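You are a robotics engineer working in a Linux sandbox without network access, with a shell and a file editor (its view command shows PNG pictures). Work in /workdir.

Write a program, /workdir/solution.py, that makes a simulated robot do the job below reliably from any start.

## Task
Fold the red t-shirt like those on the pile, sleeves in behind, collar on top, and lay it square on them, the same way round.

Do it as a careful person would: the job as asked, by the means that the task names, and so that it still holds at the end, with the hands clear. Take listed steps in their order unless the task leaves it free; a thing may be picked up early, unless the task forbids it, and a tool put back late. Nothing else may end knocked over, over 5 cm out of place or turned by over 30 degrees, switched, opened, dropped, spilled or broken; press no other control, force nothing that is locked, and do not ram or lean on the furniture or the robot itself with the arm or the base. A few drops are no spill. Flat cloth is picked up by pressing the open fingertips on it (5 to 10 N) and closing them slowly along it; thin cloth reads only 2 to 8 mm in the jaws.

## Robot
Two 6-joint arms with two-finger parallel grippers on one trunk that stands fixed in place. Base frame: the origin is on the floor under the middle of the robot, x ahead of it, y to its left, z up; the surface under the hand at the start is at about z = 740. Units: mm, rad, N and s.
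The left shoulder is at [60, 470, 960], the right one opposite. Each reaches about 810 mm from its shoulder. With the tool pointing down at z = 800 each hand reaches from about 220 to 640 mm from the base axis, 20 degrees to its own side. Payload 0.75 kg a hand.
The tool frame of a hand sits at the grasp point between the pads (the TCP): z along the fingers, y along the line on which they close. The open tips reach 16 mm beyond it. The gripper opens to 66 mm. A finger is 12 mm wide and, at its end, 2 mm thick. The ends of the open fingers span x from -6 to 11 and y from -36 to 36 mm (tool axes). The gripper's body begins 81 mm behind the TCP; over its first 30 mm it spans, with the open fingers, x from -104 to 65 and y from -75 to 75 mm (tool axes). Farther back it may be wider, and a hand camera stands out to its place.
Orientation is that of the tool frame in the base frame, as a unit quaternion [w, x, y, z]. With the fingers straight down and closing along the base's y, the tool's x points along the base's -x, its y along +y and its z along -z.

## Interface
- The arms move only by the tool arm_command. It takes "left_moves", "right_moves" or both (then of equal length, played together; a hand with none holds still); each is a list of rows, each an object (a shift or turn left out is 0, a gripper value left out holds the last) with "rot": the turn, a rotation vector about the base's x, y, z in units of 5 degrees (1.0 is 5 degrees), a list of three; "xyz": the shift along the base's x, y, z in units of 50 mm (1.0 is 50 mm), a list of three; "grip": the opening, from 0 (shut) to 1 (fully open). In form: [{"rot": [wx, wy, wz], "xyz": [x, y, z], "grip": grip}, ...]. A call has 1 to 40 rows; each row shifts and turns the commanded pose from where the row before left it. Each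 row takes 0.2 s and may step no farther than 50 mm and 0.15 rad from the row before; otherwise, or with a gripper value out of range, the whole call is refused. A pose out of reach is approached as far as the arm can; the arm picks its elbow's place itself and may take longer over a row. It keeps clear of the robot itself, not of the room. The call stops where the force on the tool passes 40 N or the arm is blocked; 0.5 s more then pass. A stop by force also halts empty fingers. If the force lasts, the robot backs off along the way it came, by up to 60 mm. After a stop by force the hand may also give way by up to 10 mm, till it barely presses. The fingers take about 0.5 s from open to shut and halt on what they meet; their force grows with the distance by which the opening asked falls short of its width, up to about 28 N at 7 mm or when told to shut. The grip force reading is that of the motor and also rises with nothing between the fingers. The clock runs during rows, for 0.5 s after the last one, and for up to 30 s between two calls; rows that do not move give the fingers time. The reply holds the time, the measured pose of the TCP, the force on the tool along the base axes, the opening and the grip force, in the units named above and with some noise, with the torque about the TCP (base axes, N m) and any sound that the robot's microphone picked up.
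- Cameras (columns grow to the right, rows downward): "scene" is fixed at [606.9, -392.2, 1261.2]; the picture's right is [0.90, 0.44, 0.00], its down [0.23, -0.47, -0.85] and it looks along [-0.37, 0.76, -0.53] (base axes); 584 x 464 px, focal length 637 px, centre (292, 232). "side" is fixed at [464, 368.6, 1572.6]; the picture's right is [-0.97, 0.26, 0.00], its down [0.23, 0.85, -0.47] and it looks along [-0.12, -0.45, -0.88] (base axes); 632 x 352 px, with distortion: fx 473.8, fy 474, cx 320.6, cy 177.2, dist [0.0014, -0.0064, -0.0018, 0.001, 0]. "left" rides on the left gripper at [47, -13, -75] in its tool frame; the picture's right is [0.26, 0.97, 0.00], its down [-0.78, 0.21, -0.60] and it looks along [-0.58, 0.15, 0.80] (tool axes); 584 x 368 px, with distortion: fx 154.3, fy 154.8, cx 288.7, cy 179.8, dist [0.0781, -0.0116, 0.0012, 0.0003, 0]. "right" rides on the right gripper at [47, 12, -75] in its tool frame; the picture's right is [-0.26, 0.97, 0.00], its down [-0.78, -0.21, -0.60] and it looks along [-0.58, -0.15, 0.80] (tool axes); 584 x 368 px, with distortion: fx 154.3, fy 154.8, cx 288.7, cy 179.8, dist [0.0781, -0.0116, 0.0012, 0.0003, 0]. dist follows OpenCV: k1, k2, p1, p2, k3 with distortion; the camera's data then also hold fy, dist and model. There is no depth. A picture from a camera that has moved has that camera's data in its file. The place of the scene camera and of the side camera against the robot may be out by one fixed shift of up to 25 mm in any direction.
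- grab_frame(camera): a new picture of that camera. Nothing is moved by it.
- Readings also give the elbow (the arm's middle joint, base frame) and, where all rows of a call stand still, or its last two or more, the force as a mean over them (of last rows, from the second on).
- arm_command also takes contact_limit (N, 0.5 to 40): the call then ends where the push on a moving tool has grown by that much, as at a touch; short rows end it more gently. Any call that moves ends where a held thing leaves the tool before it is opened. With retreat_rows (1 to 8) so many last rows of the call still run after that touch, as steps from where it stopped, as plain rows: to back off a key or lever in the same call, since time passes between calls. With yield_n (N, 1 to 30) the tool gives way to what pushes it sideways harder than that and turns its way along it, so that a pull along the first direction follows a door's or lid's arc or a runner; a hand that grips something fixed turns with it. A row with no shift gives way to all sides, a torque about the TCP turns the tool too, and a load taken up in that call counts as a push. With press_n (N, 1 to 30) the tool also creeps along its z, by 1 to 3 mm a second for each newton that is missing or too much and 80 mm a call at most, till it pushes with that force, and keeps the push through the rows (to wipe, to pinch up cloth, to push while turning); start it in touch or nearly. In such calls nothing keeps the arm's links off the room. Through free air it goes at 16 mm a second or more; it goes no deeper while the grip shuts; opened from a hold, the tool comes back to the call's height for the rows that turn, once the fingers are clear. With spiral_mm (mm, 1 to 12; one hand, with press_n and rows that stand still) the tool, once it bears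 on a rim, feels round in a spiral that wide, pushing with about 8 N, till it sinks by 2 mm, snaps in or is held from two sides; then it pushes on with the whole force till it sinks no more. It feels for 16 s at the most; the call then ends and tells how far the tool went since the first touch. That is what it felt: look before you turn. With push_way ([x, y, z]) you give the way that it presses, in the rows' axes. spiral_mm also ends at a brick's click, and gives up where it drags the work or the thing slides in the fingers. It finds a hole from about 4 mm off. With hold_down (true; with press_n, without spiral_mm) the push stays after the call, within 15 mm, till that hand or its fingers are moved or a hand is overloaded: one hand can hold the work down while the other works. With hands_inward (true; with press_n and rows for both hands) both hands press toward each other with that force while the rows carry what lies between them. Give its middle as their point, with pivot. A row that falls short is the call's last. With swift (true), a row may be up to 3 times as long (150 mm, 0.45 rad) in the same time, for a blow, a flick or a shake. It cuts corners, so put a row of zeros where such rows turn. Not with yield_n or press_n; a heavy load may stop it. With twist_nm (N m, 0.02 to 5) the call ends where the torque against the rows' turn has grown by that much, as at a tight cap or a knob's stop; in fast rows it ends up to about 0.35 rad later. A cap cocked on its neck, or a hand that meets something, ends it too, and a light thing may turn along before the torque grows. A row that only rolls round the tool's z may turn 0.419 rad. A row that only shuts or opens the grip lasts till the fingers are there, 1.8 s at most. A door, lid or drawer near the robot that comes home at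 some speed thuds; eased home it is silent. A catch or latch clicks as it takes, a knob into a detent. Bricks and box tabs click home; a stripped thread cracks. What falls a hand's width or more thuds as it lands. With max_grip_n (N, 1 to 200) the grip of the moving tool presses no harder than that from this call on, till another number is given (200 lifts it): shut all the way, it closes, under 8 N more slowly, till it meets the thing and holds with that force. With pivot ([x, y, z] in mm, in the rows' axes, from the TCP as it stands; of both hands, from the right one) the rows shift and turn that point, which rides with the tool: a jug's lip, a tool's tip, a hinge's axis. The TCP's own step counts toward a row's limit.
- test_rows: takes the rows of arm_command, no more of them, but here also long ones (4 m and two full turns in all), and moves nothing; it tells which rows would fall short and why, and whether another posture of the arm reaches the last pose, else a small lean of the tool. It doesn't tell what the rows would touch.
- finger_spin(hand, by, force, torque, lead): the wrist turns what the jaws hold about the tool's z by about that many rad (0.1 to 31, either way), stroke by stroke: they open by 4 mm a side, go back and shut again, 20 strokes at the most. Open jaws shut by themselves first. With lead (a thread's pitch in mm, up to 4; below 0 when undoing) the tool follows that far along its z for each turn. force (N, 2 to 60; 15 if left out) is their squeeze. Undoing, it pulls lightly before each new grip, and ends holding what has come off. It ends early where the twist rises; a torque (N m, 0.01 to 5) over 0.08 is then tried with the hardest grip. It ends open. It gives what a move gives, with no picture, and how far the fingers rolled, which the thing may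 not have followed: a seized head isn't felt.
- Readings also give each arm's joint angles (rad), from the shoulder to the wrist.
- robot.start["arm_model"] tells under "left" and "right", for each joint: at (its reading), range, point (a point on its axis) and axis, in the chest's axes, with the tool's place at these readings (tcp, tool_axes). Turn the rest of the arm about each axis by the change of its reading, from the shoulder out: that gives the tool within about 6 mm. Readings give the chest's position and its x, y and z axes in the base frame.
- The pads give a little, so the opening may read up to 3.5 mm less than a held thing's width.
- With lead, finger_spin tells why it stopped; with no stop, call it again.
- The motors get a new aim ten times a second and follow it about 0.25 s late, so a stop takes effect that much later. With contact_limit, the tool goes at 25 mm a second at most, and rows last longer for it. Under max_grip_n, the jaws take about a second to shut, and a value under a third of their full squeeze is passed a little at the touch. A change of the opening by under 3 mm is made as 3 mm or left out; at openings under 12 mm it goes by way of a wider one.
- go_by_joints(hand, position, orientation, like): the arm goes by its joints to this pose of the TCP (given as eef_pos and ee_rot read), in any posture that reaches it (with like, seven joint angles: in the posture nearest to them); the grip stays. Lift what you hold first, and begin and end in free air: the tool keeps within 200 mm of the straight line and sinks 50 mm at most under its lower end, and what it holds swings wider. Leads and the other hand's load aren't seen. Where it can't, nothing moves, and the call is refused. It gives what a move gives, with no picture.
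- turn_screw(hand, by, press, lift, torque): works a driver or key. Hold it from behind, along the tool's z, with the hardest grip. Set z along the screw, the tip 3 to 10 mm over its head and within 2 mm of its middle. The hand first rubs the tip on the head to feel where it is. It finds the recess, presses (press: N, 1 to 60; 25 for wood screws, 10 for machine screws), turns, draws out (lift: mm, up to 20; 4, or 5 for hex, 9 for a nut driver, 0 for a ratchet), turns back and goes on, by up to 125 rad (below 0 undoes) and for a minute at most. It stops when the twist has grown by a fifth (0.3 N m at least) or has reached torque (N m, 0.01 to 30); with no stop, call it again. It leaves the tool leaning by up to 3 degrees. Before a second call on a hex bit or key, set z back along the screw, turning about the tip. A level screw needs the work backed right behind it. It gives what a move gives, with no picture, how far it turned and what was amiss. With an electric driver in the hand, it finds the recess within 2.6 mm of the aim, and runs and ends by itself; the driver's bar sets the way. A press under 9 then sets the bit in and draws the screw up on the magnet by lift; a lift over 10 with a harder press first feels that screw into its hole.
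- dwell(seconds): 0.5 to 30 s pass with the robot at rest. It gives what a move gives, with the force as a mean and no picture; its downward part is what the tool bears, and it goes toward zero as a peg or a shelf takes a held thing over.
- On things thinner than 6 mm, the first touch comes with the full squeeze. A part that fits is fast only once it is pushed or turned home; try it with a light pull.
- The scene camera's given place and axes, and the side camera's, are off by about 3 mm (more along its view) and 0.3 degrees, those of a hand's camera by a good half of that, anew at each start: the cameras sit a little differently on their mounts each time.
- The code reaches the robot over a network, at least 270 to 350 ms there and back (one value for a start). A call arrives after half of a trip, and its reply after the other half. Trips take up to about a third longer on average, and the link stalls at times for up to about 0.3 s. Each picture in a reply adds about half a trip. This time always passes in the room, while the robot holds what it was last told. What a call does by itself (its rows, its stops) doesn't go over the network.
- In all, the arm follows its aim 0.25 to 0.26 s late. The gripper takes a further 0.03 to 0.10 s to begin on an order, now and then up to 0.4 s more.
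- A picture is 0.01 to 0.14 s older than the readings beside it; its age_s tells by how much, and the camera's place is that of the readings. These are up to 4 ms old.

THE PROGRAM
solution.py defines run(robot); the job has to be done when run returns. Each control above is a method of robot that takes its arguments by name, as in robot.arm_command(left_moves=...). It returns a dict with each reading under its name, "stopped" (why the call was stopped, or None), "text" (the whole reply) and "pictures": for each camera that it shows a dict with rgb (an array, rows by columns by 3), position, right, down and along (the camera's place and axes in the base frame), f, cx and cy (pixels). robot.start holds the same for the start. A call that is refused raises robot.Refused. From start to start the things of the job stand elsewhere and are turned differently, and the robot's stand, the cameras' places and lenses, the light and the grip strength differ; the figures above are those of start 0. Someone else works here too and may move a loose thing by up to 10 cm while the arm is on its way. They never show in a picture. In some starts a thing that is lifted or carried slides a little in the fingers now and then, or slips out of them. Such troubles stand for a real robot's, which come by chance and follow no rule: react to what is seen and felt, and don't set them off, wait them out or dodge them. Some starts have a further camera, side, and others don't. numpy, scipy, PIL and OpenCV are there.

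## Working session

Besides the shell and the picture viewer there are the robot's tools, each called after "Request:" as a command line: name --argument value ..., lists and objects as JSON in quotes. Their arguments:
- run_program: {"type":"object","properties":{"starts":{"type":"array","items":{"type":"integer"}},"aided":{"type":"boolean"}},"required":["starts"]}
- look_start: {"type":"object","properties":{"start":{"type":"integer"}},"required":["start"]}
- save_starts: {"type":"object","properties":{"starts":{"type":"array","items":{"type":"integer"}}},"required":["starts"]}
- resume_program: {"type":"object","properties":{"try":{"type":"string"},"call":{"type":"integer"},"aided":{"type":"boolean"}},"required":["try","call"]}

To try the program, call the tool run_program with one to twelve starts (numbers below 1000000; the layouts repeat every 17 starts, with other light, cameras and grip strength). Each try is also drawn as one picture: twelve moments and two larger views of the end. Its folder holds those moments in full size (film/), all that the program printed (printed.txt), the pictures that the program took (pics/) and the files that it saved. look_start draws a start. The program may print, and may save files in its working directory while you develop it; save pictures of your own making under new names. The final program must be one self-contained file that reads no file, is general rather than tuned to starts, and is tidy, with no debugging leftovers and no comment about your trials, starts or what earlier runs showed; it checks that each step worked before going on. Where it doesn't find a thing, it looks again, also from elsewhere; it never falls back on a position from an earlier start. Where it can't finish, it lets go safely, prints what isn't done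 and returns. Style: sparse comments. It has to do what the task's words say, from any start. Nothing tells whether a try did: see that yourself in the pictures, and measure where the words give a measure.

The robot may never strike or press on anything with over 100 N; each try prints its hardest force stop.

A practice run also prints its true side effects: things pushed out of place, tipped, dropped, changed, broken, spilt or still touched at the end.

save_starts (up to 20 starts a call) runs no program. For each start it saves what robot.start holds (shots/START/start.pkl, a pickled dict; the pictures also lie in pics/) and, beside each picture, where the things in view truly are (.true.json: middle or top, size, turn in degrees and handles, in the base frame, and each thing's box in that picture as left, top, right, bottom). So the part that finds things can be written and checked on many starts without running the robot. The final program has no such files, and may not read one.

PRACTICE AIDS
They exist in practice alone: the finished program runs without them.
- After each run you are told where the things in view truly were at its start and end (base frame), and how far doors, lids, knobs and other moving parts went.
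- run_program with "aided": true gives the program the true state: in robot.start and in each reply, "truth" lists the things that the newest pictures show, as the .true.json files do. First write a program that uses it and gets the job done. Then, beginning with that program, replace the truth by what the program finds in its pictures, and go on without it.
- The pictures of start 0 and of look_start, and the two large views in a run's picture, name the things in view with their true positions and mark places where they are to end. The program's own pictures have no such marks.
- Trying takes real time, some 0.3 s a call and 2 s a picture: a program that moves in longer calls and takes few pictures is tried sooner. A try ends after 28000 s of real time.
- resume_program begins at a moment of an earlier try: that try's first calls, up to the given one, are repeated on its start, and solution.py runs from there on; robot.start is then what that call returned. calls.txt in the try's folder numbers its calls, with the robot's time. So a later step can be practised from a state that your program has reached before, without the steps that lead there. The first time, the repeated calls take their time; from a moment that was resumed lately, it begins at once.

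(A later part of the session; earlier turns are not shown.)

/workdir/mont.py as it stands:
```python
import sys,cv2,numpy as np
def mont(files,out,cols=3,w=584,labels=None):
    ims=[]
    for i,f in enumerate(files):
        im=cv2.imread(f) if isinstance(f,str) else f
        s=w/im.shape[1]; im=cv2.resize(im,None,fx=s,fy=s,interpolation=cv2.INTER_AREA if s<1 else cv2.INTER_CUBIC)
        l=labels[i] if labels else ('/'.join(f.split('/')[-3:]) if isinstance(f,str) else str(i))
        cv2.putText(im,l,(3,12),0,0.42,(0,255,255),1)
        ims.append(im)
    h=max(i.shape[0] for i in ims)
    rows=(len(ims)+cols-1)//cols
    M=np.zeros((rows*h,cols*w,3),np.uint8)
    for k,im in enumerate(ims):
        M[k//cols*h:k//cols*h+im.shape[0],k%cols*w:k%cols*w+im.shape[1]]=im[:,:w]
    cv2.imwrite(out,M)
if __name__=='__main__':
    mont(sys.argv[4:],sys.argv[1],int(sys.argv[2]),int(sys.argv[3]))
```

```bash
cd /workdir && ls; ls runs | tail -30; cat mk.sh; cat wrap_dbg.py; cat var.py; cat gaps.py
```

```text
__pycache__
afterlay.py
base.py
cal0.py
common.py
crop.py
dry.py
dry2.py
dry3.py
e1.py
e2.py
e3.py
e4.py
e5.py
e6_job.py
e7.py
endv.py
endw.py
eps.py
er.py
final.py
final_030.py
final_038.py
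final_039.py
fw.py
gaps.py
hang.py
kin.py
lastv.py
lib0.py
log.txt
meas.py
mk.sh
mkvar.py
mont.py
nk.py
oc.py
old_arms_012.py
old_arms_026.py
old_eyes_019.py
old_job_009.py
old_job_010.py
old_job_012.py
old_job_017.py
old_job_018.py
old_job_019.py
old_job_022.py
old_job_023.py
old_job_026.py
p_arms.py
p_dbg.py
p_eyes.py
p_head.py
p_job.py
p_seg.py
p_shape.py
p_view.py
pd.py
pics
pk
plate.py
psim.py
psim2.py
psim3.py
reach.py
res.py
runs
seg0.py
seq.py
seq2.py
sh.py
shots
side.py
sol_013.py
sol_017.py
sol_019.py
sol_028.py
solution.py
st0.py
stage.py
start0
t_cal.py
t_cal2.py
t_cal3.py
t_cal4.py
t_cal5.py
t_fold.py
t_foot.py
t_hang.py
t_per.py
t_pile.py
t_seg.py
th.log
th.sh
thv.py
tops.py
tr.py
truth_030.txt
truth_031.txt
truth_038.txt
truth_039.txt
v
var.py
var0.py
vis.py
wd.py
wrap_dbg.py
032_start170
033_start150
034_start170
035_start150
036_start170
037_start150
038_start188
038_start191
038_start194
038_start195
038_start196
038_start197
038_start198
038_start199
038_start200
038_start201
038_start204
038_start208
039_start189
039_start190
039_start192
039_start193
039_start202
039_start203
039_start205
039_start212
039_start214
039_start215
039_start221
039_start225
#!/bin/bash
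cat final.py wrap_dbg.py var.py > solution.py
python3 -m py_compile solution.py


import time,sys
np.set_printoptions(suppress=True,precision=1,linewidth=220)
def LOG(*a):
    with open('log.txt','a') as f: print(*a,file=f)
T0=time.time();G={};NP=[0]
def after(cls,name):
    def deco(fn):
        old=getattr(cls,name)
        def w(*a,**k):
            r=old(*a,**k);fn(r,*a,**k);return r
        setattr(cls,name,w)
    return deco
@after(Job,'__init__')
def _(r,J,robot):
    G['J']=J;c=np.array(robot.start['pictures']['scene']['position']);v=[x for k,x in VAR.items() if np.abs(c-k).max()<.2];v=v[0] if v else {};globals().update(v);LOG('LAYOUT',v,'cams',list(robot.start['pictures']))
    G['aided']=bool(robot.start.get('truth'))
@after(View,'__init__')
def _(r,s,c,p,m=None): s.rgb=np.asarray(p['rgb'])[...,::-1].copy()
@after(Arms,'play')
def _(ok,A,paths,**k):
    r=A.reply;f=sys._getframe(2)
    while f.f_code.co_name in('move','play','travel','carry','gather','rise','w'): f=f.f_back
    s=f"  {f.f_code.co_name:12s} t={r['clock']} real={time.time()-T0:.0f} {r.get('stopped') or ''}"
    for h in paths:
        q=A.read(h,A.aim[h][3]);s+=f" | {h[0]} {q[:3]} e{(q-A.aim[h])[:3]} Fz {r[h+'_ft_force'][2]} w {r[h+'_gripper_width']} {r[h+'_finger_force']}"
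    x=r.get('text','').split('chest axes')[-1].split('\n',1)[1:]
    LOG(s,*[t.replace('\n',' ')[:300] for t in x if t.strip() and not r.get('stopped')])
def snap():
    R=G['J'].robot
    if not G['aided']: return
    for t in R.grab_frame(camera='side' if 'side' in R.start['pictures'] else 'scene').get('truth') or []:
        LOG('  TRUTH',{k:v for k,v in t.items() if k not in('box','size','tilt','foot_top_z')})
def merged(views,polys,c,z,name,r=300,s=1.):
    if views[0] is None: return
    X,Y=np.meshgrid(np.arange(c[0]+r,c[0]-r,-s),np.arange(c[1]+r,c[1]-r,-s),indexing='ij');P=np.dstack([X,Y]).astype(float);acc=0;w=1e-9
    for v in views:
        k=v.sample(cv2.erode(cv2.dilate(v.cloth|v.bare,disc(5)),disc(7)),P,z)+1e-4*v.sample(np.ones_like(v.cloth),P,z)
        k=(k*(abs(v.origin[2]-z)/np.linalg.norm(np.dstack([P,0*X+z])-v.origin,axis=2))**12*(1 if v.camera in HANDS else .3))[...,None];acc=acc+k*v.sample(v.rgb,P,z);w=w+k
    im=(acc/w).astype('u1')
    for p in polys: cv2.polylines(im,[np.c_[(c[1]+r-p[:,1])/s,(c[0]+r-p[:,0])/s].astype('i4')],True,(0,255,0))
    cv2.imwrite(f'm{NP[0]:02d}_{name}.png',im);NP[0]+=1
@after(Eyes,'find_shirt')
def _(r,E,views,guess,folds,*a):
    merged(views,[shirt_outline(r[0],folds)],r[0],745,f'f{folds}',300,1.25);LOG('SHIRT','look',folds,r[0],np.round(r[1],2).tolist(),'table',E.table);snap()
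@after(Eyes,'find_pile')
def _(r,E,views,guess,shirt):
    out={};R=G['J'].robot
    for c in ('side','scene'):
        if c not in R.start['pictures'] or len(out)==2 or not G['aided']: continue
        for t in R.grab_frame(camera=c).get('truth') or []:
            if t['name'].startswith('folded'): out['top' if t['centre'][2]>762 else 'bot']=[*t['centre'][:2],t['yaw']+90]
    LOG('PILE',r[0],np.round(r[1],2).tolist(),'truth',out,'stray',E.stray(views,r[0]) if shirt is None else '');G['V']=views
    merged(views[:1],[pile_outline(r[0])],r[0],780,'pile',180,1.)
@after(Eyes,'stray')
def _(r,E,views,pile):
    if sys._getframe(2).f_code.co_name=='check_stack': merged(views[:1],[pile_outline(pile)],pile,805,'end',180,.75);LOG('  trace_end stray',r);snap()
@after(Job,'disturbed')
def _(r,J):
    if r: LOG('DISTURBED')
_shove=Job.shove
def _sh(J,*a): LOG('PUSHED',pushed(J.pile,*a),np.round(a).tolist(),'twist',round(J.twist,1));return _shove(J,*a)
Job.shove=_sh
@after(Job,'return_pile')
def _(r,J):
    if J.home is None: return
    LOG('HOME',J.home,J.pile[:3]-J.home,'ERR',J.arms.error);merged(G['V'][:1],[pile_outline(J.pile)],J.pile,805,'end',180,.75);LOG('  trace_end');snap()
@after(Unfinished,'__init__')
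def _(r,e,*a): LOG('NOT DONE',*a)
VAR={}
import sys,glob,numpy as np
import final as F
for N in sys.argv[1:]:
    T={int(l.split()[0]):[float(x) for x in l.split()[1:]] for l in open(f'truth_{N}.txt') if l.strip()}
    for s,(x,y,t,nx,ny) in T.items():
        L=[l.split() for l in open(f'runs/{N}_start{s}/calls.txt') if l.strip()]
        k=[i for i,l in enumerate(L) if l[3]=='dwell'][-1]
        j=max(i for i in range(k) if L[i][3]=='grab_frame')
        print(N,s,s%17,'off',F.to_own((nx,ny),np.array([x,y,t+90])).round(),'from call',L[j][0],[round(float(L[i][1])-float(L[i-1][1]),1) for i in range(j+1,k+4)])
```

```bash
cd /workdir && d=$(ls -d runs/039_start203*); ls $d $d/film; sed -n 95,135p $d/calls.txt | cut -c1-220; ls $d/pics | tail -60
```

```text
runs/039_start203:
calls.txt
film
film.png
pics
printed.txt
solution.py

runs/039_start203/film:
00_0s.png
01_27s.png
02_74s.png
03_102s.png
04_148s.png
05_181s.png
06_218s.png
07_286s.png
08_310s.png
09_337s.png
10_368s.png
11_385s.png
95 197.2 s grab_frame
96 197.7 s grab_frame
97 200.7 s arm_command
98 201.0 s grab_frame
99 203.2 s arm_command
100 206.3 s arm_command
101 208.5 s arm_command
102 211.9 s arm_command
103 212.3 s grab_frame
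104 212.8 s grab_frame
105 213.3 s grab_frame
106 216.9 s arm_command
107 217.3 s grab_frame
108 217.8 s grab_frame
109 218.3 s grab_frame
110 224.5 s arm_command
111 224.8 s grab_frame
112 227.2 s arm_command
113 238.8 s dwell
114 240.2 s arm_command
115 242.1 s arm_command
116 243.6 s arm_command
117 245.3 s arm_command
118 246.9 s arm_command
119 248.4 s arm_command
120 250.0 s arm_command
121 259.1 s arm_command
122 260.9 s arm_command
123 264.4 s arm_command
124 266.2 s dwell
125 274.5 s arm_command
126 276.1 s arm_command
127 277.7 s arm_command
128 284.4 s arm_command
129 284.7 s grab_frame
130 285.2 s grab_frame
131 285.7 s grab_frame
132 288.2 s arm_command
133 288.6 s grab_frame
134 289.1 s grab_frame
135 289.7 s grab_frame
123_scene.json
123_scene.png
125_left.json
125_left.png
126_right.json
126_right.png
127_scene.json
127_scene.png
129_scene.json
129_scene.png
152_left.json
152_left.png
153_right.json
153_right.png
154_scene.json
154_scene.png
156_left.json
156_left.png
157_right.json
157_right.png
158_scene.json
158_scene.png
160_scene.json
160_scene.png
165_left.json
165_left.png
166_right.json
166_right.png
167_scene.json
167_scene.png
169_scene.json
169_scene.png
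174_left.json
174_left.png
175_scene.json
175_scene.png
177_scene.json
177_scene.png
182_left.json
182_left.png
183_scene.json
183_scene.png
185_scene.json
185_scene.png
190_left.json
190_left.png
191_scene.json
191_scene.png
193_scene.json
193_scene.png
198_left.json
198_left.png
199_scene.json
199_scene.png
201_scene.json
201_scene.png
206_left.json
206_left.png
207_scene.json
207_scene.png
```

```bash
cd /workdir && d=$(ls -d runs/03[01]_start137*); sed -n 92,116p $d/calls.txt | cut -c1-220; echo; for d in runs/03[0189]_*; do echo $d $(grep -c dwell $d/calls.txt) $(grep dwell $d/calls.txt | cut -d' ' -f1 | tr '\n' ' '); done; cat stage.py; cat mkvar.py
```

```text
92 174.1 s grab_frame
93 174.6 s grab_frame
94 180.7 s arm_command
95 181.0 s grab_frame
96 182.8 s arm_command
97 192.6 s arm_command
98 194.4 s arm_command
99 195.8 s arm_command
100 197.4 s arm_command
101 199.0 s arm_command
102 200.4 s arm_command
103 202.2 s arm_command
104 212.5 s arm_command
105 214.3 s arm_command
106 217.9 s arm_command
107 219.7 s dwell
108 222.6 s arm_command
109 224.2 s arm_command
110 225.8 s arm_command
111 232.4 s arm_command
112 232.7 s grab_frame
113 233.2 s grab_frame
114 233.6 s grab_frame
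115 236.1 s arm_command
116 236.4 s grab_frame

runs/030_start137 1 107
runs/030_start138 1 100
runs/030_start139 1 100
runs/030_start140 1 100
runs/030_start141 1 116
runs/030_start142 1 100
runs/030_start143 1 108
runs/030_start144 1 100
runs/030_start145 1 100
runs/030_start146 1 101
runs/030_start147 1 101
runs/030_start153 1 108
runs/031_start148 1 116
runs/031_start149 1 108
runs/031_start150 1 108
runs/031_start151 1 109
runs/031_start152 1 116
runs/031_start154 1 104
runs/031_start157 1 108
runs/031_start158 1 116
runs/031_start170 1 108
runs/031_start174 1 109
runs/031_start177 1 108
runs/031_start187 1 109
runs/038_start188 1 103
runs/038_start191 1 100
runs/038_start194 1 108
runs/038_start195 1 100
runs/038_start196 1 100
runs/038_start197 1 100
runs/038_start198 1 108
runs/038_start199 1 116
runs/038_start200 1 110
runs/038_start201 1 116
runs/038_start204 1 108
runs/038_start208 1 101
runs/039_start189 2 98 102
runs/039_start190 2 98 102
runs/039_start192 1 117
runs/039_start193 1 100
runs/039_start202 2 105 109
runs/039_start203 2 113 124
runs/039_start205 2 100 104
runs/039_start212 1 101
runs/039_start214 2 97 101
runs/039_start215 1 108
runs/039_start221 2 105 109
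runs/039_start225 2 97 101
import sys,glob,cv2,numpy as np
from mont import mont
# stage.py run starts|all pattern cols width [last]
run,ss,pat,cols,w=sys.argv[1:6]
ds=sorted(glob.glob(f'runs/{int(run):03d}_start*'),key=lambda d:int(d.split('start')[1])) if ss=='all' else [f'runs/{int(run):03d}_start{s}' for s in ss.split(',')]
fs=[]
for d in ds:
    for p in pat.split(','):
        p,*i=p.split(':');g=sorted(glob.glob(f'{d}/m*_{p}.png'))
        if i: fs+=[g[int(i[0])] if g else None]
        else: fs+=g
mont([f or np.zeros((50,50,3),'u1') for f in fs],'v/a.png',int(cols),int(w),labels=[f.split('start')[1][:-4] if f else '' for f in fs])
import pickle
def mkvar(d):
    out={}
    for n,v in d.items():
        c=tuple(round(float(x),1) for x in pickle.load(open(f'shots/{n}/start.pkl','rb'))['pictures']['scene']['position']);assert c not in out;out[c]=v
    open('var.py','w').write('VAR='+repr(out)+'\n')
```

```bash
cd /workdir && python3 gaps.py 039 038
```

```text
039 189 2 off [-8.  4.] from call 96 [2.0, 11.6, 1.6, 1.9, 3.5, 1.8, 8.3, 1.8, 1.7]
039 190 3 off [ 2. -3.] from call 96 [1.9, 10.6, 1.4, 1.8, 3.2, 1.9, 8.2, 1.4, 1.6]
039 192 5 off [-1.  3.] from call 111 [1.8, 5.0, 6.3, 1.8, 3.9, 1.8, 8.0, 1.7, 1.7]
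039 193 6 off [ 1. -4.] from call 95 [1.9, 10.5, 1.8, 3.5, 1.9, 8.0, 1.6, 1.7]
039 202 15 off [-4. -2.] from call 103 [2.4, 12.1, 1.5, 1.9, 3.5, 1.9, 8.3, 1.9, 1.7]
039 203 16 off [-23.  -5.] from call 111 [2.4, 11.6, 1.4, 1.9, 1.5, 1.7, 1.6, 1.5, 1.6, 9.1, 1.8, 3.5, 1.8, 8.3, 1.6, 1.6]
039 205 1 off [-3.  4.] from call 98 [1.8, 12.7, 1.4, 1.9, 3.7, 1.8, 8.5, 1.6, 1.7]
039 212 8 off [1. 5.] from call 95 [1.8, 4.4, 6.2, 1.9, 3.3, 1.9, 8.0, 1.6, 1.6]
039 214 10 off [ 2. -1.] from call 95 [1.9, 15.0, 1.5, 1.8, 3.7, 1.8, 8.3, 1.7, 1.7]
039 215 11 off [-5. -4.] from call 103 [1.8, 6.0, 1.8, 3.5, 1.7, 8.0, 1.6, 1.6]
039 221 0 off [-5.  3.] from call 103 [2.4, 14.9, 1.4, 1.8, 3.6, 1.8, 8.3, 6.2, 1.6]
039 225 4 off [-3.  2.] from call 95 [1.8, 9.9, 1.4, 1.9, 3.4, 1.9, 8.2, 1.7, 1.6]
038 188 1 off [-7.  5.] from call 98 [1.9, 9.8, 1.8, 3.7, 1.8, 8.0, 1.6, 1.6]
038 191 4 off [-6.  8.] from call 95 [1.8, 10.0, 1.8, 3.5, 1.8, 8.0, 1.7, 1.6]
038 194 7 off [-6.  7.] from call 103 [2.6, 10.0, 1.9, 3.5, 1.9, 8.1, 1.6, 1.7]
038 195 8 off [-2.  1.] from call 95 [2.0, 10.7, 1.8, 3.4, 1.8, 8.1, 1.5, 1.6]
038 196 9 off [-7.  9.] from call 95 [1.8, 8.9, 1.8, 3.4, 1.8, 8.0, 1.7, 1.6]
038 197 10 off [1. 4.] from call 95 [2.1, 9.0, 1.8, 3.5, 1.8, 8.2, 1.6, 1.7]
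038 198 11 off [-5. -4.] from call 103 [2.0, 11.9, 1.8, 3.5, 1.8, 8.1, 1.6, 1.7]
038 199 12 off [7. 2.] from call 111 [1.8, 10.3, 1.8, 3.4, 1.8, 8.0, 1.6, 1.6]
038 200 13 off [-4. 10.] from call 104 [2.4, 5.1, 6.4, 2.0, 3.7, 1.9, 8.0, 6.3, 1.8]
038 201 14 off [3. 3.] from call 111 [1.9, 10.2, 1.8, 3.4, 1.8, 8.0, 1.6, 1.6]
038 204 0 off [-5. 15.] from call 103 [1.9, 10.0, 1.8, 3.9, 1.8, 8.0, 1.6, 1.7]
038 208 4 off [-2.  1.] from call 96 [1.9, 6.0, 1.9, 3.7, 1.9, 8.2, 1.7, 1.6]
```

```bash
cd /workdir && ./mk.sh
```

```text
(no output)
```

Request:
run_program --starts '[203,189,214]'

```text
start 203: the program ran to its end; ended at 387 s after 183 calls; force stops 0; side effects: none; picture: runs/040_start203/film.png
truly, at the start (base frame, mm): red t-shirt middle [514.0, 132.0, 742.0], its own corners (two of the hem, then the upper outer ends) [[226.0, 266.0, 742.0], [290.0, -93.0, 743.0], [687.0, -116.0, 743.0], [591.0, 424.0, 743.0]], the middle of its top edge [734.0, 171.0, 742.0], 100% lying open; folded red t-shirt middle [500.0, 564.0, 771.0], turned -94.0 degrees; folded red t-shirt middle [509.0, 563.0, 750.0], turned -96.0 degrees
truly, at the end (base frame, mm): red t-shirt middle [461.0, 552.0, 796.0], its own corners (two of the hem, then the upper outer ends) [[557.0, 583.0, 786.0], [542.0, 506.0, 785.0], [541.0, 590.0, 794.0], [498.0, 545.0, 794.0]], the middle of its top edge [591.0, 527.0, 783.0], 28% lying open; folded red t-shirt middle [481.0, 558.0, 771.0], turned -89.0 degrees; folded red t-shirt middle [483.0, 556.0, 750.0], turned -91.0 degrees

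start 189: the program ran to its end; ended at 302 s after 144 calls; force stops 0; side effects: none; picture: runs/040_start189/film.png
truly, at the start (base frame, mm): red t-shirt middle [514.0, 132.0, 742.0], its own corners (two of the hem, then the upper outer ends) [[226.0, 266.0, 742.0], [290.0, -93.0, 743.0], [687.0, -116.0, 743.0], [591.0, 424.0, 743.0]], the middle of its top edge [734.0, 171.0, 742.0], 100% lying open; folded red t-shirt middle [375.0, 581.0, 771.0], turned -83.0 degrees; folded red t-shirt middle [387.0, 591.0, 750.0], turned -86.0 degrees
truly, at the end (base frame, mm): red t-shirt middle [377.0, 573.0, 795.0], its own corners (two of the hem, then the upper outer ends) [[469.0, 611.0, 789.0], [462.0, 551.0, 788.0], [442.0, 619.0, 796.0], [426.0, 577.0, 795.0]], the middle of its top edge [509.0, 580.0, 772.0], 28% lying open; folded red t-shirt middle [381.0, 577.0, 771.0], turned -85.0 degrees; folded red t-shirt middle [392.0, 583.0, 750.0], turned -86.0 degrees

start 214: the program ran to its end; ended at 299 s after 144 calls; force stops 0; side effects: none; picture: runs/040_start214/film.png
truly, at the start (base frame, mm): red t-shirt middle [514.0, 132.0, 742.0], its own corners (two of the hem, then the upper outer ends) [[226.0, 266.0, 742.0], [290.0, -93.0, 743.0], [687.0, -116.0, 743.0], [591.0, 424.0, 743.0]], the middle of its top edge [734.0, 171.0, 742.0], 100% lying open; folded red t-shirt middle [410.0, 538.0, 771.0], turned -89.0 degrees; folded red t-shirt middle [418.0, 542.0, 750.0], turned -92.0 degrees
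truly, at the end (base frame, mm): red t-shirt middle [421.0, 538.0, 795.0], its own corners (two of the hem, then the upper outer ends) [[538.0, 607.0, 793.0], [530.0, 517.0, 797.0], [485.0, 569.0, 793.0], [477.0, 536.0, 793.0]], the middle of its top edge [550.0, 524.0, 793.0], 28% lying open; folded red t-shirt middle [422.0, 540.0, 771.0], turned -90.0 degrees; folded red t-shirt middle [432.0, 538.0, 750.0], turned -91.0 degrees
```

```bash
cd /workdir; for s in 203 189 214; do echo == $s; grep -n -A14 'pinch\|gather' runs/040_start$s/log.txt | tail -34 | cut -c1-420; done
```

```text
== 203
31-SHIRT look 2 [406.9  88.9  91.5   2.  101.7 100.3  91.8 103.7  96.2  96.9] [0.99, 0.98, 0.0] table [ 181.3  873.5 -198.7  742.1   -0. ]
32-  hover        t=100.1 real=496  | l [351.8 182.5 826.5] e[-2.8  4.9 -3.5] Fz 1.0 w 33.0 0.0 | r [448.7 -42.5 822. ] e[-1.6 -2.5 -8. ] Fz 0.0 w 33.0 0.1
33-  slide        t=102.2 real=503  | l [356.8 175.3 761.1] e[ 2.2 -2.3  9.1] Fz 18.4 w 33.2 0.6 | r [452.4 -38.  758.9] e[2.1 2.  6.9] Fz 9.9 w 33.0 0.1
34-  slide        t=107.1 real=546  | l [545.4 -24.8 764. ] e[0. 0. 0.] Fz 7.0 w 32.8 0.1 | r [319.6 -96.6 759.5] e[0. 0. 0.] Fz 6.5 w 32.9 0.0
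35-  slide        t=109.0 real=560  | l [539.3 -21.8 814.2] e[ -6.1   3.  -39.8] Fz -2.2 w 33.0 0.1 | r [311.6 -98.8 829.2] e[ -8.   -2.2 -20.3] Fz -3.1 w 33.0 0.1
36-  shoot        t=114.7 real=564  | l [ 431.   417.8 1112.3] e[  1.   -2.2 -17.7] Fz -3.0 w 0.0 15.7 | r [ 399.  -244.5 1114.7] e[ -1.    5.5 -15.3] Fz -1.1 w 0.0 16.1
37-SHIRT look 2 [439.6 -68.8  -6.2   6.1  98.2  93.8  94.2 107.   91.4  93.2] [0.98, 0.97, 0.0] table [ 181.3  873.5 -198.7  742.1   -0. ]
38-  shoot        t=119.3 real=571  | l [ 462.3  572.2 1158.3] e[-1.2 -3.8 -6.7] Fz -5.1 w 0.0 15.7
39-PILE [493.5 561.5  -5.6 223.  207.9] [0.96, 0.97, 0.0] truth {} stray 
--
84:  pinch        t=232.0 real=731  | l [449.  -18.1 764.7] e[ 1.4 -5.1 12.6] Fz 10.0 w 59.7 0.2 | r [ 435.8 -118.5  760.7] e[1.5 4.1 8.6] Fz 12.3 w 60.0 0.9
85:  pinch        t=240.9 real=831  | l [450.4 -19.6 765. ] e[0. 0. 0.] Fz 8.3 w 7.7 10.8 | r [ 436.  -118.5  759. ] e[0. 0. 0.] Fz 9.2 w 7.2 3.7
86:  pinch        t=242.7 real=848  | l [443.8 -11.1 780.7] e[ -6.6   8.5 -36.3] Fz -2.6 w 7.6 11.2 | r [ 429.6 -123.4  785.6] e[ -6.4  -4.9 -25.4] Fz -3.8 w 3.9 19.8
87:  pinch        t=244.2 real=861  | r [ 434.1 -120.5  786.7] e[-1.9 -2.  -7.3] Fz 1.0 w 3.9 19.9
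88-  let_go       t=245.8 real=875  | r [ 434.3 -121.6  786. ] e[-1.7 -3.1 -9. ] Fz 1.1 w 25.9 0.0
89-  let_go       t=247.5 real=890  | r [ 430.2 -124.3  837.5] e[ -5.8  -5.8 -27.5] Fz -3.6 w 25.9 0.1
90-  hover        t=248.9 real=902  | r [ 433.4 -132.4  823.2] e[ 0.2 -0.9 -3.9] Fz 1.8 w 65.9 0.1
91:  pinch        t=250.6 real=922  | r [ 435.  -131.8  760.6] e[ 1.8 -0.3  8.5] Fz 13.8 w 66.0 0.3
92:  pinch        t=260.8 real=1022  | r [ 435.2 -129.7  759.2] e[0. 0. 0.] Fz 8.5 w 7.6 10.2
93:  pinch        t=262.7 real=1053  | r [ 426.7 -136.4  784. ] e[ -8.5  -6.7 -27.2] Fz -3.3 w 7.3 10.1
94-  fold_onto_pile t=266.1 real=1096  | l [ 503.2  227.2 1023.2] e[  0.4  -1.  -20.5] Fz 1.5 w 7.4 10.7 | r [ 492.3  108.1 1017.7] e[ -2.8  -5.  -19.7] Fz -0.4 w 7.1 9.6
95-  fold_onto_pile t=276.0 real=1232  | l [257.3 236.6 832.1] e[ 0.2  2.8 19.1] Fz 1.6 w 7.4 10.6 | r [255.1 123.4 824. ] e[ 2.3 -0.1 11. ] Fz 1.4 w 7.1 9.4
96-  let_go       t=277.7 real=1255  | l [256.4 236.9 831.3] e[-0.7  3.1 17.3] Fz 0.3 w 26.4 0.2 | r [254.3 122.5 820.1] e[ 1.5 -1.   6.1] Fz 0.9 w 26.1 0.1
97-  let_go       t=279.5 real=1276  | l [252.7 240.2 892. ] e[-4.4  6.4  8. ] Fz -4.1 w 26.4 0.1 | r [252.9 119.1 864.3] e[  0.1  -4.4 -19.7] Fz -4.1 w 26.0 0.0
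98-  shoot        t=286.2 real=1287  | l [ 321.9  201.3 1179.2] e[ 0.8  2.4 14.2] Fz -6.2 w 0.0 13.7 | r [ 404.4 -246.1 1134.8] e[4.4 3.9 4.8] Fz -2.6 w 0.0 15.9
99-PILE [335.9 182.   -1.6 242.7 207.5] [0.99, 1.0, 0.0] truth {} stray 16.75
100-  trace_end stray 16.75
101-  shoot        t=290.3 real=1293  | l [ 311.2  195.4 1170.9] e[ 5.3 -1.6  5.9] Fz 6.5 w 0.0 14.1 | r [ 404.8 -246.2 1135.8] e[4.8 3.8 5.8] Fz -0.8 w 0.0 15.3
102-PILE [336.2 181.5  -1.8 243.1 206.7] [0.99, 0.99, 0.0] truth {} stray 18.75
103-PUSHED [377.9 273.8 -14.2] [90.0, -16.0, 101.0] twist -3.5
104-  hover        t=294.9 real=1300  | l [272.6  42.1 873.3] e[-0.6  8.  13.1] Fz 0.9 w 66.0 0.0
105-  shove        t=297.6 real=1303  | l [273.8  29.9 768. ] e[ 0.6 -4.2  2.8] Fz 2.0 w 66.0 0.1
106-  shove        t=301.0 real=1331  | l [316.7 172.  756. ] e[ -6.7   2.7 -12.2] Fz -2.7 w 66.0 0.0
107-  shove        t=303.3 real=1346  | l [313.1 155.7 861.5] e[ -3.3   5.1 -16.7] Fz -2.6 w 66.0 0.0
== 189
24:  pinch        t=71.3 real=355  | l [452.5 285.9 758.2] e[0. 0. 0.] Fz 8.1 w 6.3 4.8 | r [ 483.9 -127.8  758.7] e[0. 0. 0.] Fz 7.9 w 3.0 32.3
25:  pinch        t=73.3 real=375  | l [444.6 290.1 791.4] e[ -7.9   4.2 -18.8] Fz -3.2 w 3.3 33.2 | r [ 474.6 -134.2  779.4] e[ -9.3  -6.4 -31.3] Fz -2.4 w 3.0 32.7
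26-  fold_side    t=75.8 real=394  | l [323.2 283.2 938.9] e[ 2.5  0.6 -7.1] Fz -1.9 w 3.3 32.7 | r [ 346.1 -144.6  928. ] e[  0.8   0.9 -18. ] Fz -1.6 w 3.0 33.1
27-  fold_side    t=78.7 real=419  | l [469.9 292.6 778.6] e[-5.5  1.1 -5.4] Fz -0.2 w 3.3 33.4 | r [ 492.5 -138.   777.5] e[-7.6 -1.5 -6.5] Fz 0.7 w 3.0 32.7
28-  let_go       t=81.2 real=439  | l [470.1 293.4 778.8] e[-5.3  1.9 -6.2] Fz 0.0 w 26.3 0.2 | r [ 495.9 -138.4  777.4] e[-4.2 -1.9 -7.6] Fz 0.5 w 26.3 0.1
29-  let_go       t=83.0 real=450  | l [467.2 295.8 834.7] e[ -8.2   4.3 -20.3] Fz -3.5 w 26.3 0.1 | r [ 492.9 -141.7  822.3] e[ -7.2  -5.2 -32.7] Fz -3.6 w 26.3 0.1
30-  shoot        t=86.5 real=454  | l [ 433.9  420.1 1115.4] e[  3.9   0.1 -14.6] Fz -2.9 w 0.0 24.6 | r [ 401.6 -246.3 1110.3] e[  1.6   3.7 -19.7] Fz -2.6 w 0.0 25.2
31-SHIRT look 2 [403.4  74.6  92.7   2.5 102.7  96.9  88.6 100.9 101.1  99.4] [0.98, 0.97, 0.0] table [ 183.7  877.1 -194.8  749.2   -0.6]
32-  hover        t=93.6 real=462  | l [356.8 155.8 829.9] e[-2.8  3.2 -0.1] Fz 1.5 w 32.9 0.0 | r [449.9 -54.2 826.8] e[ 0.3 -0.9 -3.2] Fz 1.9 w 32.9 0.0
33-  slide        t=95.9 real=470  | l [363.1 149.8 760.4] e[ 3.5 -2.8  8.4] Fz 16.4 w 33.3 1.1 | r [451.6 -50.4 759.7] e[2.  2.9 7.7] Fz 13.5 w 32.9 0.1
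34-  slide        t=100.5 real=517  | l [532.  -31.1 762.6] e[0. 0. 0.] Fz 8.8 w 32.9 0.1 | r [317.8 -98.  760.1] e[0. 0. 0.] Fz 8.1 w 32.9 0.1
35-  slide        t=102.4 real=529  | l [525.8 -30.  810.7] e[ -6.2   1.1 -41.9] Fz -2.3 w 32.9 0.0 | r [ 308.2 -100.7  829.8] e[ -9.6  -2.7 -20.3] Fz -3.2 w 32.9 0.1
36-  shoot        t=108.3 real=533  | l [ 434.1  418.2 1113.1] e[  4.1  -1.8 -16.9] Fz -3.5 w 0.0 26.2 | r [ 399.8 -241.9 1115.9] e[ -0.2   8.1 -14.1] Fz -2.4 w 0.0 26.1
37-SHIRT look 2 [442.6 -64.6  -5.2   5.6  96.7  93.8  96.6 106.   97.   89.1] [0.98, 0.97, 0.0] table [ 183.7  877.1 -194.8  749.2   -0.6]
38-  shoot        t=113.4 real=541  | l [ 352.3  592.1 1153.8] e[  5.   -2.5 -11.2] Fz -1.4 w 0.0 25.8
39-PILE [376.3 580.7   4.9 222.8 207. ] [0.95, 0.97, 0.0] truth {} stray 
--
70:  pinch        t=194.8 real=642  | l [450.7 -10.7 758.3] e[1.1 0.3 6.2] Fz 6.1 w 60.3 0.0 | r [ 439.5 -111.5  761.9] e[0.6 9.4 9.8] Fz 16.3 w 59.9 1.0
71:  pinch        t=205.1 real=768  | l [453.1 -14.  758. ] e[0. 0. 0.] Fz 7.9 w 7.4 12.0 | r [ 441.6 -111.7  761. ] e[0. 0. 0.] Fz 8.5 w 7.4 7.7
72:  pinch        t=206.9 real=789  | l [446.1  -6.8 776.2] e[ -7.    7.2 -33.8] Fz -2.8 w 7.0 12.1 | r [ 433.5 -119.8  785.9] e[ -8.1  -8.1 -27.1] Fz -2.5 w 7.0 6.6
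73-  fold_onto_pile t=210.5 real=823  | l [ 502.1  228.8 1023.8] e[ -1.1  -3.3 -19.9] Fz 1.2 w 7.0 12.0 | r [ 497.2  110.1 1020.3] e[ -1.9  -6.8 -16.8] Fz -1.2 w 6.7 6.2
74-  fold_onto_pile t=220.5 real=904  | l [257.7 232.6 832. ] e[ 0.2  3.  19. ] Fz 2.6 w 7.0 11.1 | r [259.  122.  823.5] e[ 2.1  2.7 10.5] Fz 2.4 w 6.7 5.0
75-  let_go       t=222.4 real=928  | l [256.8 233.5 831.4] e[-0.7  3.9 17.4] Fz 0.1 w 26.3 0.1 | r [258.1 122.1 822.2] e[1.2 2.8 8.2] Fz 0.8 w 25.5 0.1
76-  let_go       t=224.1 real=939  | l [254.6 236.1 890.5] e[-2.9  6.5  6.5] Fz -3.6 w 26.3 0.1 | r [254.1 116.7 857.5] e[ -2.8  -2.6 -26.5] Fz -3.2 w 25.5 0.1
77-  shoot        t=230.8 real=946  | l [ 325.5  200.4 1179.2] e[ 2.4  2.6 14.2] Fz -5.3 w 0.0 25.0 | r [ 403.9 -242.5 1127.6] e[ 3.9  7.5 -2.4] Fz -2.3 w 0.0 26.1
78-PILE [354.3 180.6   2.4 238.3 211.6] [0.97, 0.99, 0.0] truth {} stray 11.75
79-  trace_end stray 11.75
80-  shoot        t=235.1 real=953  | l [ 326.6  199.  1179.3] e[ 2.3  3.4 14.3] Fz -5.7 w 0.0 25.4 | r [ 403.9 -242.6 1129. ] e[ 3.9  7.4 -1. ] Fz -1.1 w 0.0 25.8
81-PILE [354.2 180.7   2.5 238.3 211.6] [0.98, 1.0, 0.0] truth {} stray 13.25
82-PUSHED [369.5 279.7  -2.8] [90.0, -7.0, 100.0] twist 0.8
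83-  hover        t=240.0 real=960  | l [330.3  37.6 871.5] e[-2.   5.6 11.3] Fz -1.4 w 65.9 0.2
84-  shove        t=242.7 real=963  | l [334.6  30.7 768.5] e[ 2.3 -1.3  3.3] Fz 1.0 w 65.9 0.1
85-  shove        t=245.9 real=988  | l [344.5 164.8 756.7] e[ -4.3   0.4 -11.5] Fz -1.9 w 65.9 0.0
86-  shove        t=248.2 real=1005  | l [343.  149.2 860.7] e[ -3.3   4.6 -17.5] Fz -2.7 w 65.9 0.1
== 214
24:  pinch        t=70.0 real=329  | l [474.4 289.2 758.7] e[0. 0. 0.] Fz 8.5 w 3.4 33.4 | r [ 481.2 -125.6  758. ] e[0. 0. 0.] Fz 10.7 w 3.1 33.6
25:  pinch        t=72.0 real=350  | l [466.2 292.5 792.3] e[ -8.2   3.3 -18.4] Fz -3.6 w 3.4 33.3 | r [ 472.5 -133.   775.6] e[ -8.7  -7.4 -34.4] Fz -3.4 w 2.9 33.5
26-  fold_side    t=74.5 real=377  | l [340.1 293.6 939.9] e[ 3.4 -0.5 -6.1] Fz -0.4 w 3.4 32.7 | r [ 344.7 -133.7  924.4] e[  2.1   0.9 -21.6] Fz -1.5 w 2.9 32.8
27-  fold_side    t=77.3 real=404  | l [487.5 295.7 782.6] e[-4.2 -0.5 -1.4] Fz 0.6 w 3.4 33.5 | r [ 492.3 -133.8  776.2] e[-5.2 -1.3 -7.8] Fz 1.0 w 2.9 32.9
28-  let_go       t=79.0 real=420  | l [488.8 296.9 782.3] e[-2.9  0.7 -2.7] Fz 1.3 w 26.4 0.1 | r [ 493.7 -134.5  776.2] e[-3.8 -2.  -8.8] Fz 1.0 w 25.9 0.1
29-  let_go       t=80.7 real=432  | l [484.2 298.7 835.8] e[ -7.5   2.5 -19.2] Fz -3.8 w 26.4 0.1 | r [ 489.8 -137.7  819.5] e[ -7.7  -5.2 -35.5] Fz -2.6 w 25.9 0.0
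30-  shoot        t=84.2 real=435  | l [ 434.6  421.2 1119.2] e[  4.6   1.2 -10.8] Fz -3.9 w 0.0 23.1 | r [ 403.7 -247.7 1108.8] e[  3.7   2.3 -21.2] Fz -1.7 w 0.0 25.9
31-SHIRT look 2 [410.9  86.5  91.7   3.7 100.7  94.1  88.5  96.5 101.6 108.3] [0.99, 0.98, 0.0] table [ 188.3  879.4 -199.3  740.9   -0. ]
32-  hover        t=91.2 real=444  | l [366.8 169.8 832.8] e[-1.8  4.5  2.8] Fz 1.0 w 33.1 0.1 | r [452.1 -47.7 820.3] e[-2.5 -5.4 -9.7] Fz 0.8 w 33.1 0.1
33-  slide        t=93.6 real=453  | l [373.8 161.5 761. ] e[ 5.2 -3.8  9. ] Fz 15.8 w 33.4 0.5 | r [456.3 -40.6 759.7] e[1.7 1.7 7.7] Fz 7.9 w 33.1 0.1
34-  slide        t=98.3 real=496  | l [535.5 -33.7 765.7] e[0. 0. 0.] Fz 11.5 w 33.1 0.5 | r [321.8 -94.8 759.3] e[0. 0. 0.] Fz 9.1 w 32.9 0.0
35-  slide        t=100.2 real=510  | l [526.8 -28.1 809.6] e[ -8.7   5.6 -46.1] Fz -3.5 w 33.1 0.1 | r [312.1 -99.5 827.3] e[ -9.7  -4.7 -22. ] Fz -3.3 w 33.1 0.0
36-  shoot        t=105.8 real=514  | l [ 431.1  417.6 1110.8] e[  1.1  -2.4 -19.2] Fz -2.9 w 0.0 25.8 | r [ 399.3 -244.8 1115.5] e[ -0.7   5.2 -14.5] Fz -1.6 w 0.0 25.7
37-SHIRT look 2 [451.4 -62.9  -2.    6.5  82.5  91.8  93.7  90.5  95.6 102.3] [0.97, 0.97, 0.0] table [ 188.3  879.4 -199.3  740.9   -0. ]
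38-  shoot        t=110.5 real=521  | l [ 383.5  550.6 1147.8] e[  3.   -1.4 -17.2] Fz -0.3 w 0.0 25.5
39-PILE [409.5 537.4  -0.4 222.4 206. ] [0.97, 0.99, 0.0] truth {} stray 
--
70:  pinch        t=189.9 real=622  | l [459.5 -15.8 762. ] e[ 1.9 -5.2  9.9] Fz 8.4 w 59.5 0.1 | r [ 451.6 -118.3  759.1] e[1.6 2.5 7. ] Fz 8.4 w 59.5 0.2
71:  pinch        t=204.3 real=778  | l [461.1 -16.6 762.2] e[0. 0. 0.] Fz 8.2 w 6.0 18.9 | r [ 453.9 -117.   757.9] e[0. 0. 0.] Fz 8.1 w 7.7 14.4
72:  pinch        t=206.7 real=804  | l [453.5  -7.7 779.2] e[ -7.6   8.9 -35. ] Fz -2.9 w 5.5 33.3 | r [ 445.  -123.9  780.2] e[ -8.9  -6.9 -29.7] Fz -3.3 w 6.7 11.3
73-  fold_onto_pile t=210.1 real=840  | l [ 495.6  221.2 1022.9] e[ -0.1  -1.4 -20.8] Fz 1.5 w 5.5 33.2 | r [ 482.3  105.  1020.7] e[ -2.5  -3.1 -17.7] Fz -1.5 w 6.7 10.5
74-  fold_onto_pile t=220.0 real=932  | l [252.7 239.6 832.9] e[ 2.4  3.4 19.9] Fz 2.8 w 5.5 32.6 | r [245.2 125.9 823.8] e[ 2.7 -0.2 10.8] Fz 1.8 w 6.5 9.9
75-  let_go       t=221.7 real=945  | l [251.  239.3 831.9] e[ 0.7  3.1 17.9] Fz 1.2 w 26.4 0.0 | r [243.6 125.9 822.4] e[ 1.1 -0.2  8.4] Fz 1.3 w 26.4 0.0
76-  let_go       t=223.3 real=958  | l [246.8 243.5 892.6] e[-3.5  7.3  8.6] Fz -3.8 w 26.4 0.1 | r [242.3 121.9 860.1] e[ -0.2  -4.2 -23.9] Fz -3.0 w 26.4 0.0
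77-  shoot        t=229.9 real=964  | l [ 314.7  200.3 1180.1] e[ 2.1  2.1 15.1] Fz -4.9 w 0.0 23.8 | r [ 401.1 -247.8 1133.7] e[1.1 2.2 3.7] Fz -4.2 w 0.0 22.6
78-PILE [344.8 184.4  -0.5 236.1 204.9] [0.97, 1.0, 7.5] truth {} stray 11.75
79-  trace_end stray 11.75
80-  shoot        t=234.0 real=970  | l [ 315.1  199.8 1180.3] e[ 0.3  0.4 15.3] Fz -5.1 w 0.0 22.7 | r [ 401.3 -247.9 1134.5] e[1.3 2.1 4.5] Fz -3.5 w 0.0 23.0
81-PILE [344.6 184.   -0.7 236.4 205.5] [0.97, 1.0, 6.75] truth {} stray 9.25
82-PUSHED [372.5 270.7  -9.5] [90.0, -11.0, 91.0] twist -1.6
83-  hover        t=238.7 real=977  | l [299.3  41.4 872. ] e[-0.5  6.  11.8] Fz 0.5 w 66.0 0.2
84-  shove        t=241.3 real=980  | l [299.9  33.1 769.9] e[ 0.1 -2.3  4.7] Fz 1.7 w 66.0 0.1
85-  shove        t=244.5 real=1020  | l [326.9 161.9 755. ] e[ -5.7   1.6 -13.2] Fz -1.3 w 66.0 0.0
86-  shove        t=246.8 real=1047  | l [324.7 145.7 859.5] e[ -2.9   4.7 -18.7] Fz -2.8 w 66.0 0.1
```

```bash
cd /workdir && for d in runs/040_*; do echo $d $(grep dwell $d/calls.txt | cut -d' ' -f1 | tr '\n' ' ') $(wc -l < $d/calls.txt); done; sed -n 108,128p runs/040_start203/calls.txt; echo; sed -n 108,128p runs/039_start203/calls.txt; echo; sed -n 94,104p runs/040_start189/calls.txt; echo;  sed -n 94,104p runs/039_start189/calls.txt; cmp runs/039_start203/solution.py final.py; sed -n 80,86p runs/040_start203/log.txt | cut -c1-400
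```

```text
runs/040_start189 100 144
runs/040_start203 123 183
runs/040_start214 100 144
108 222.4 s grab_frame
109 223.0 s grab_frame
110 229.2 s arm_command
111 229.6 s grab_frame
112 232.0 s arm_command
113 240.9 s arm_command
114 242.7 s arm_command
115 244.2 s arm_command
116 245.8 s arm_command
117 247.5 s arm_command
118 248.9 s arm_command
119 250.6 s arm_command
120 260.8 s arm_command
121 262.7 s arm_command
122 266.1 s arm_command
123 268.0 s dwell
124 276.0 s arm_command
125 277.7 s arm_command
126 279.5 s arm_command
127 286.2 s arm_command
128 286.6 s grab_frame

108 217.8 s grab_frame
109 218.3 s grab_frame
110 224.5 s arm_command
111 224.8 s grab_frame
112 227.2 s arm_command
113 238.8 s dwell
114 240.2 s arm_command
115 242.1 s arm_command
116 243.6 s arm_command
117 245.3 s arm_command
118 246.9 s arm_command
119 248.4 s arm_command
120 250.0 s arm_command
121 259.1 s arm_command
122 260.9 s arm_command
123 264.4 s arm_command
124 266.2 s dwell
125 274.5 s arm_command
126 276.1 s arm_command
127 277.7 s arm_command
128 284.4 s arm_command

94 192.4 s arm_command
95 192.8 s grab_frame
96 194.8 s arm_command
97 205.1 s arm_command
98 206.9 s arm_command
99 210.5 s arm_command
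100 212.4 s dwell
101 220.5 s arm_command
102 222.4 s arm_command
103 224.1 s arm_command
104 230.8 s arm_command

94 184.1 s grab_frame
95 190.4 s arm_command
96 190.8 s grab_frame
97 192.8 s arm_command
98 204.4 s dwell
99 206.0 s arm_command
100 207.9 s arm_command
101 211.4 s arm_command
102 213.2 s dwell
103 221.5 s arm_command
104 223.3 s arm_command
PILE [351.1 183.9   0.8 222.3 207.8] [0.98, 1.0, 0.0] truth {} stray 
  shoot        t=221.6 real=705  | l [ 427.5  421.3 1124.5] e[-2.5  1.3 -5.5] Fz -4.4 w 0.0 16.0 | r [ 397.5 -245.6 1123. ] e[-2.5  4.4 -7. ] Fz -1.0 w 0.0 15.8
SHIRT look 2 [437.8 -69.2  -6.8   9.3  96.9  94.3  97.4 109.3  91.2  89.9] [0.97, 0.98, 0.0] table [ 181.3  873.5 -198.7  742.1   -0. ]
  hover        t=229.2 real=717  | l [444.2  -6.1 816.1] e[ -3.4   6.9 -11. ] Fz 1.0 w 60.4 0.0 | r [ 427.3 -120.9  824.1] e[-7.   1.7 -3. ] Fz 1.9 w 59.6 0.0
  pinch        t=232.0 real=731  | l [449.  -18.1 764.7] e[ 1.4 -5.1 12.6] Fz 10.0 w 59.7 0.2 | r [ 435.8 -118.5  760.7] e[1.5 4.1 8.6] Fz 12.3 w 60.0 0.9
  pinch        t=240.9 real=831  | l [450.4 -19.6 765. ] e[0. 0. 0.] Fz 8.3 w 7.7 10.8 | r [ 436.  -118.5  759. ] e[0. 0. 0.] Fz 9.2 w 7.2 3.7
  pinch        t=242.7 real=848  | l [443.8 -11.1 780.7] e[ -6.6   8.5 -36.3] Fz -2.6 w 7.6 11.2 | r [ 429.6 -123.4  785.6] e[ -6.4  -4.9 -25.4] Fz -3.8 w 3.9 19.8
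```

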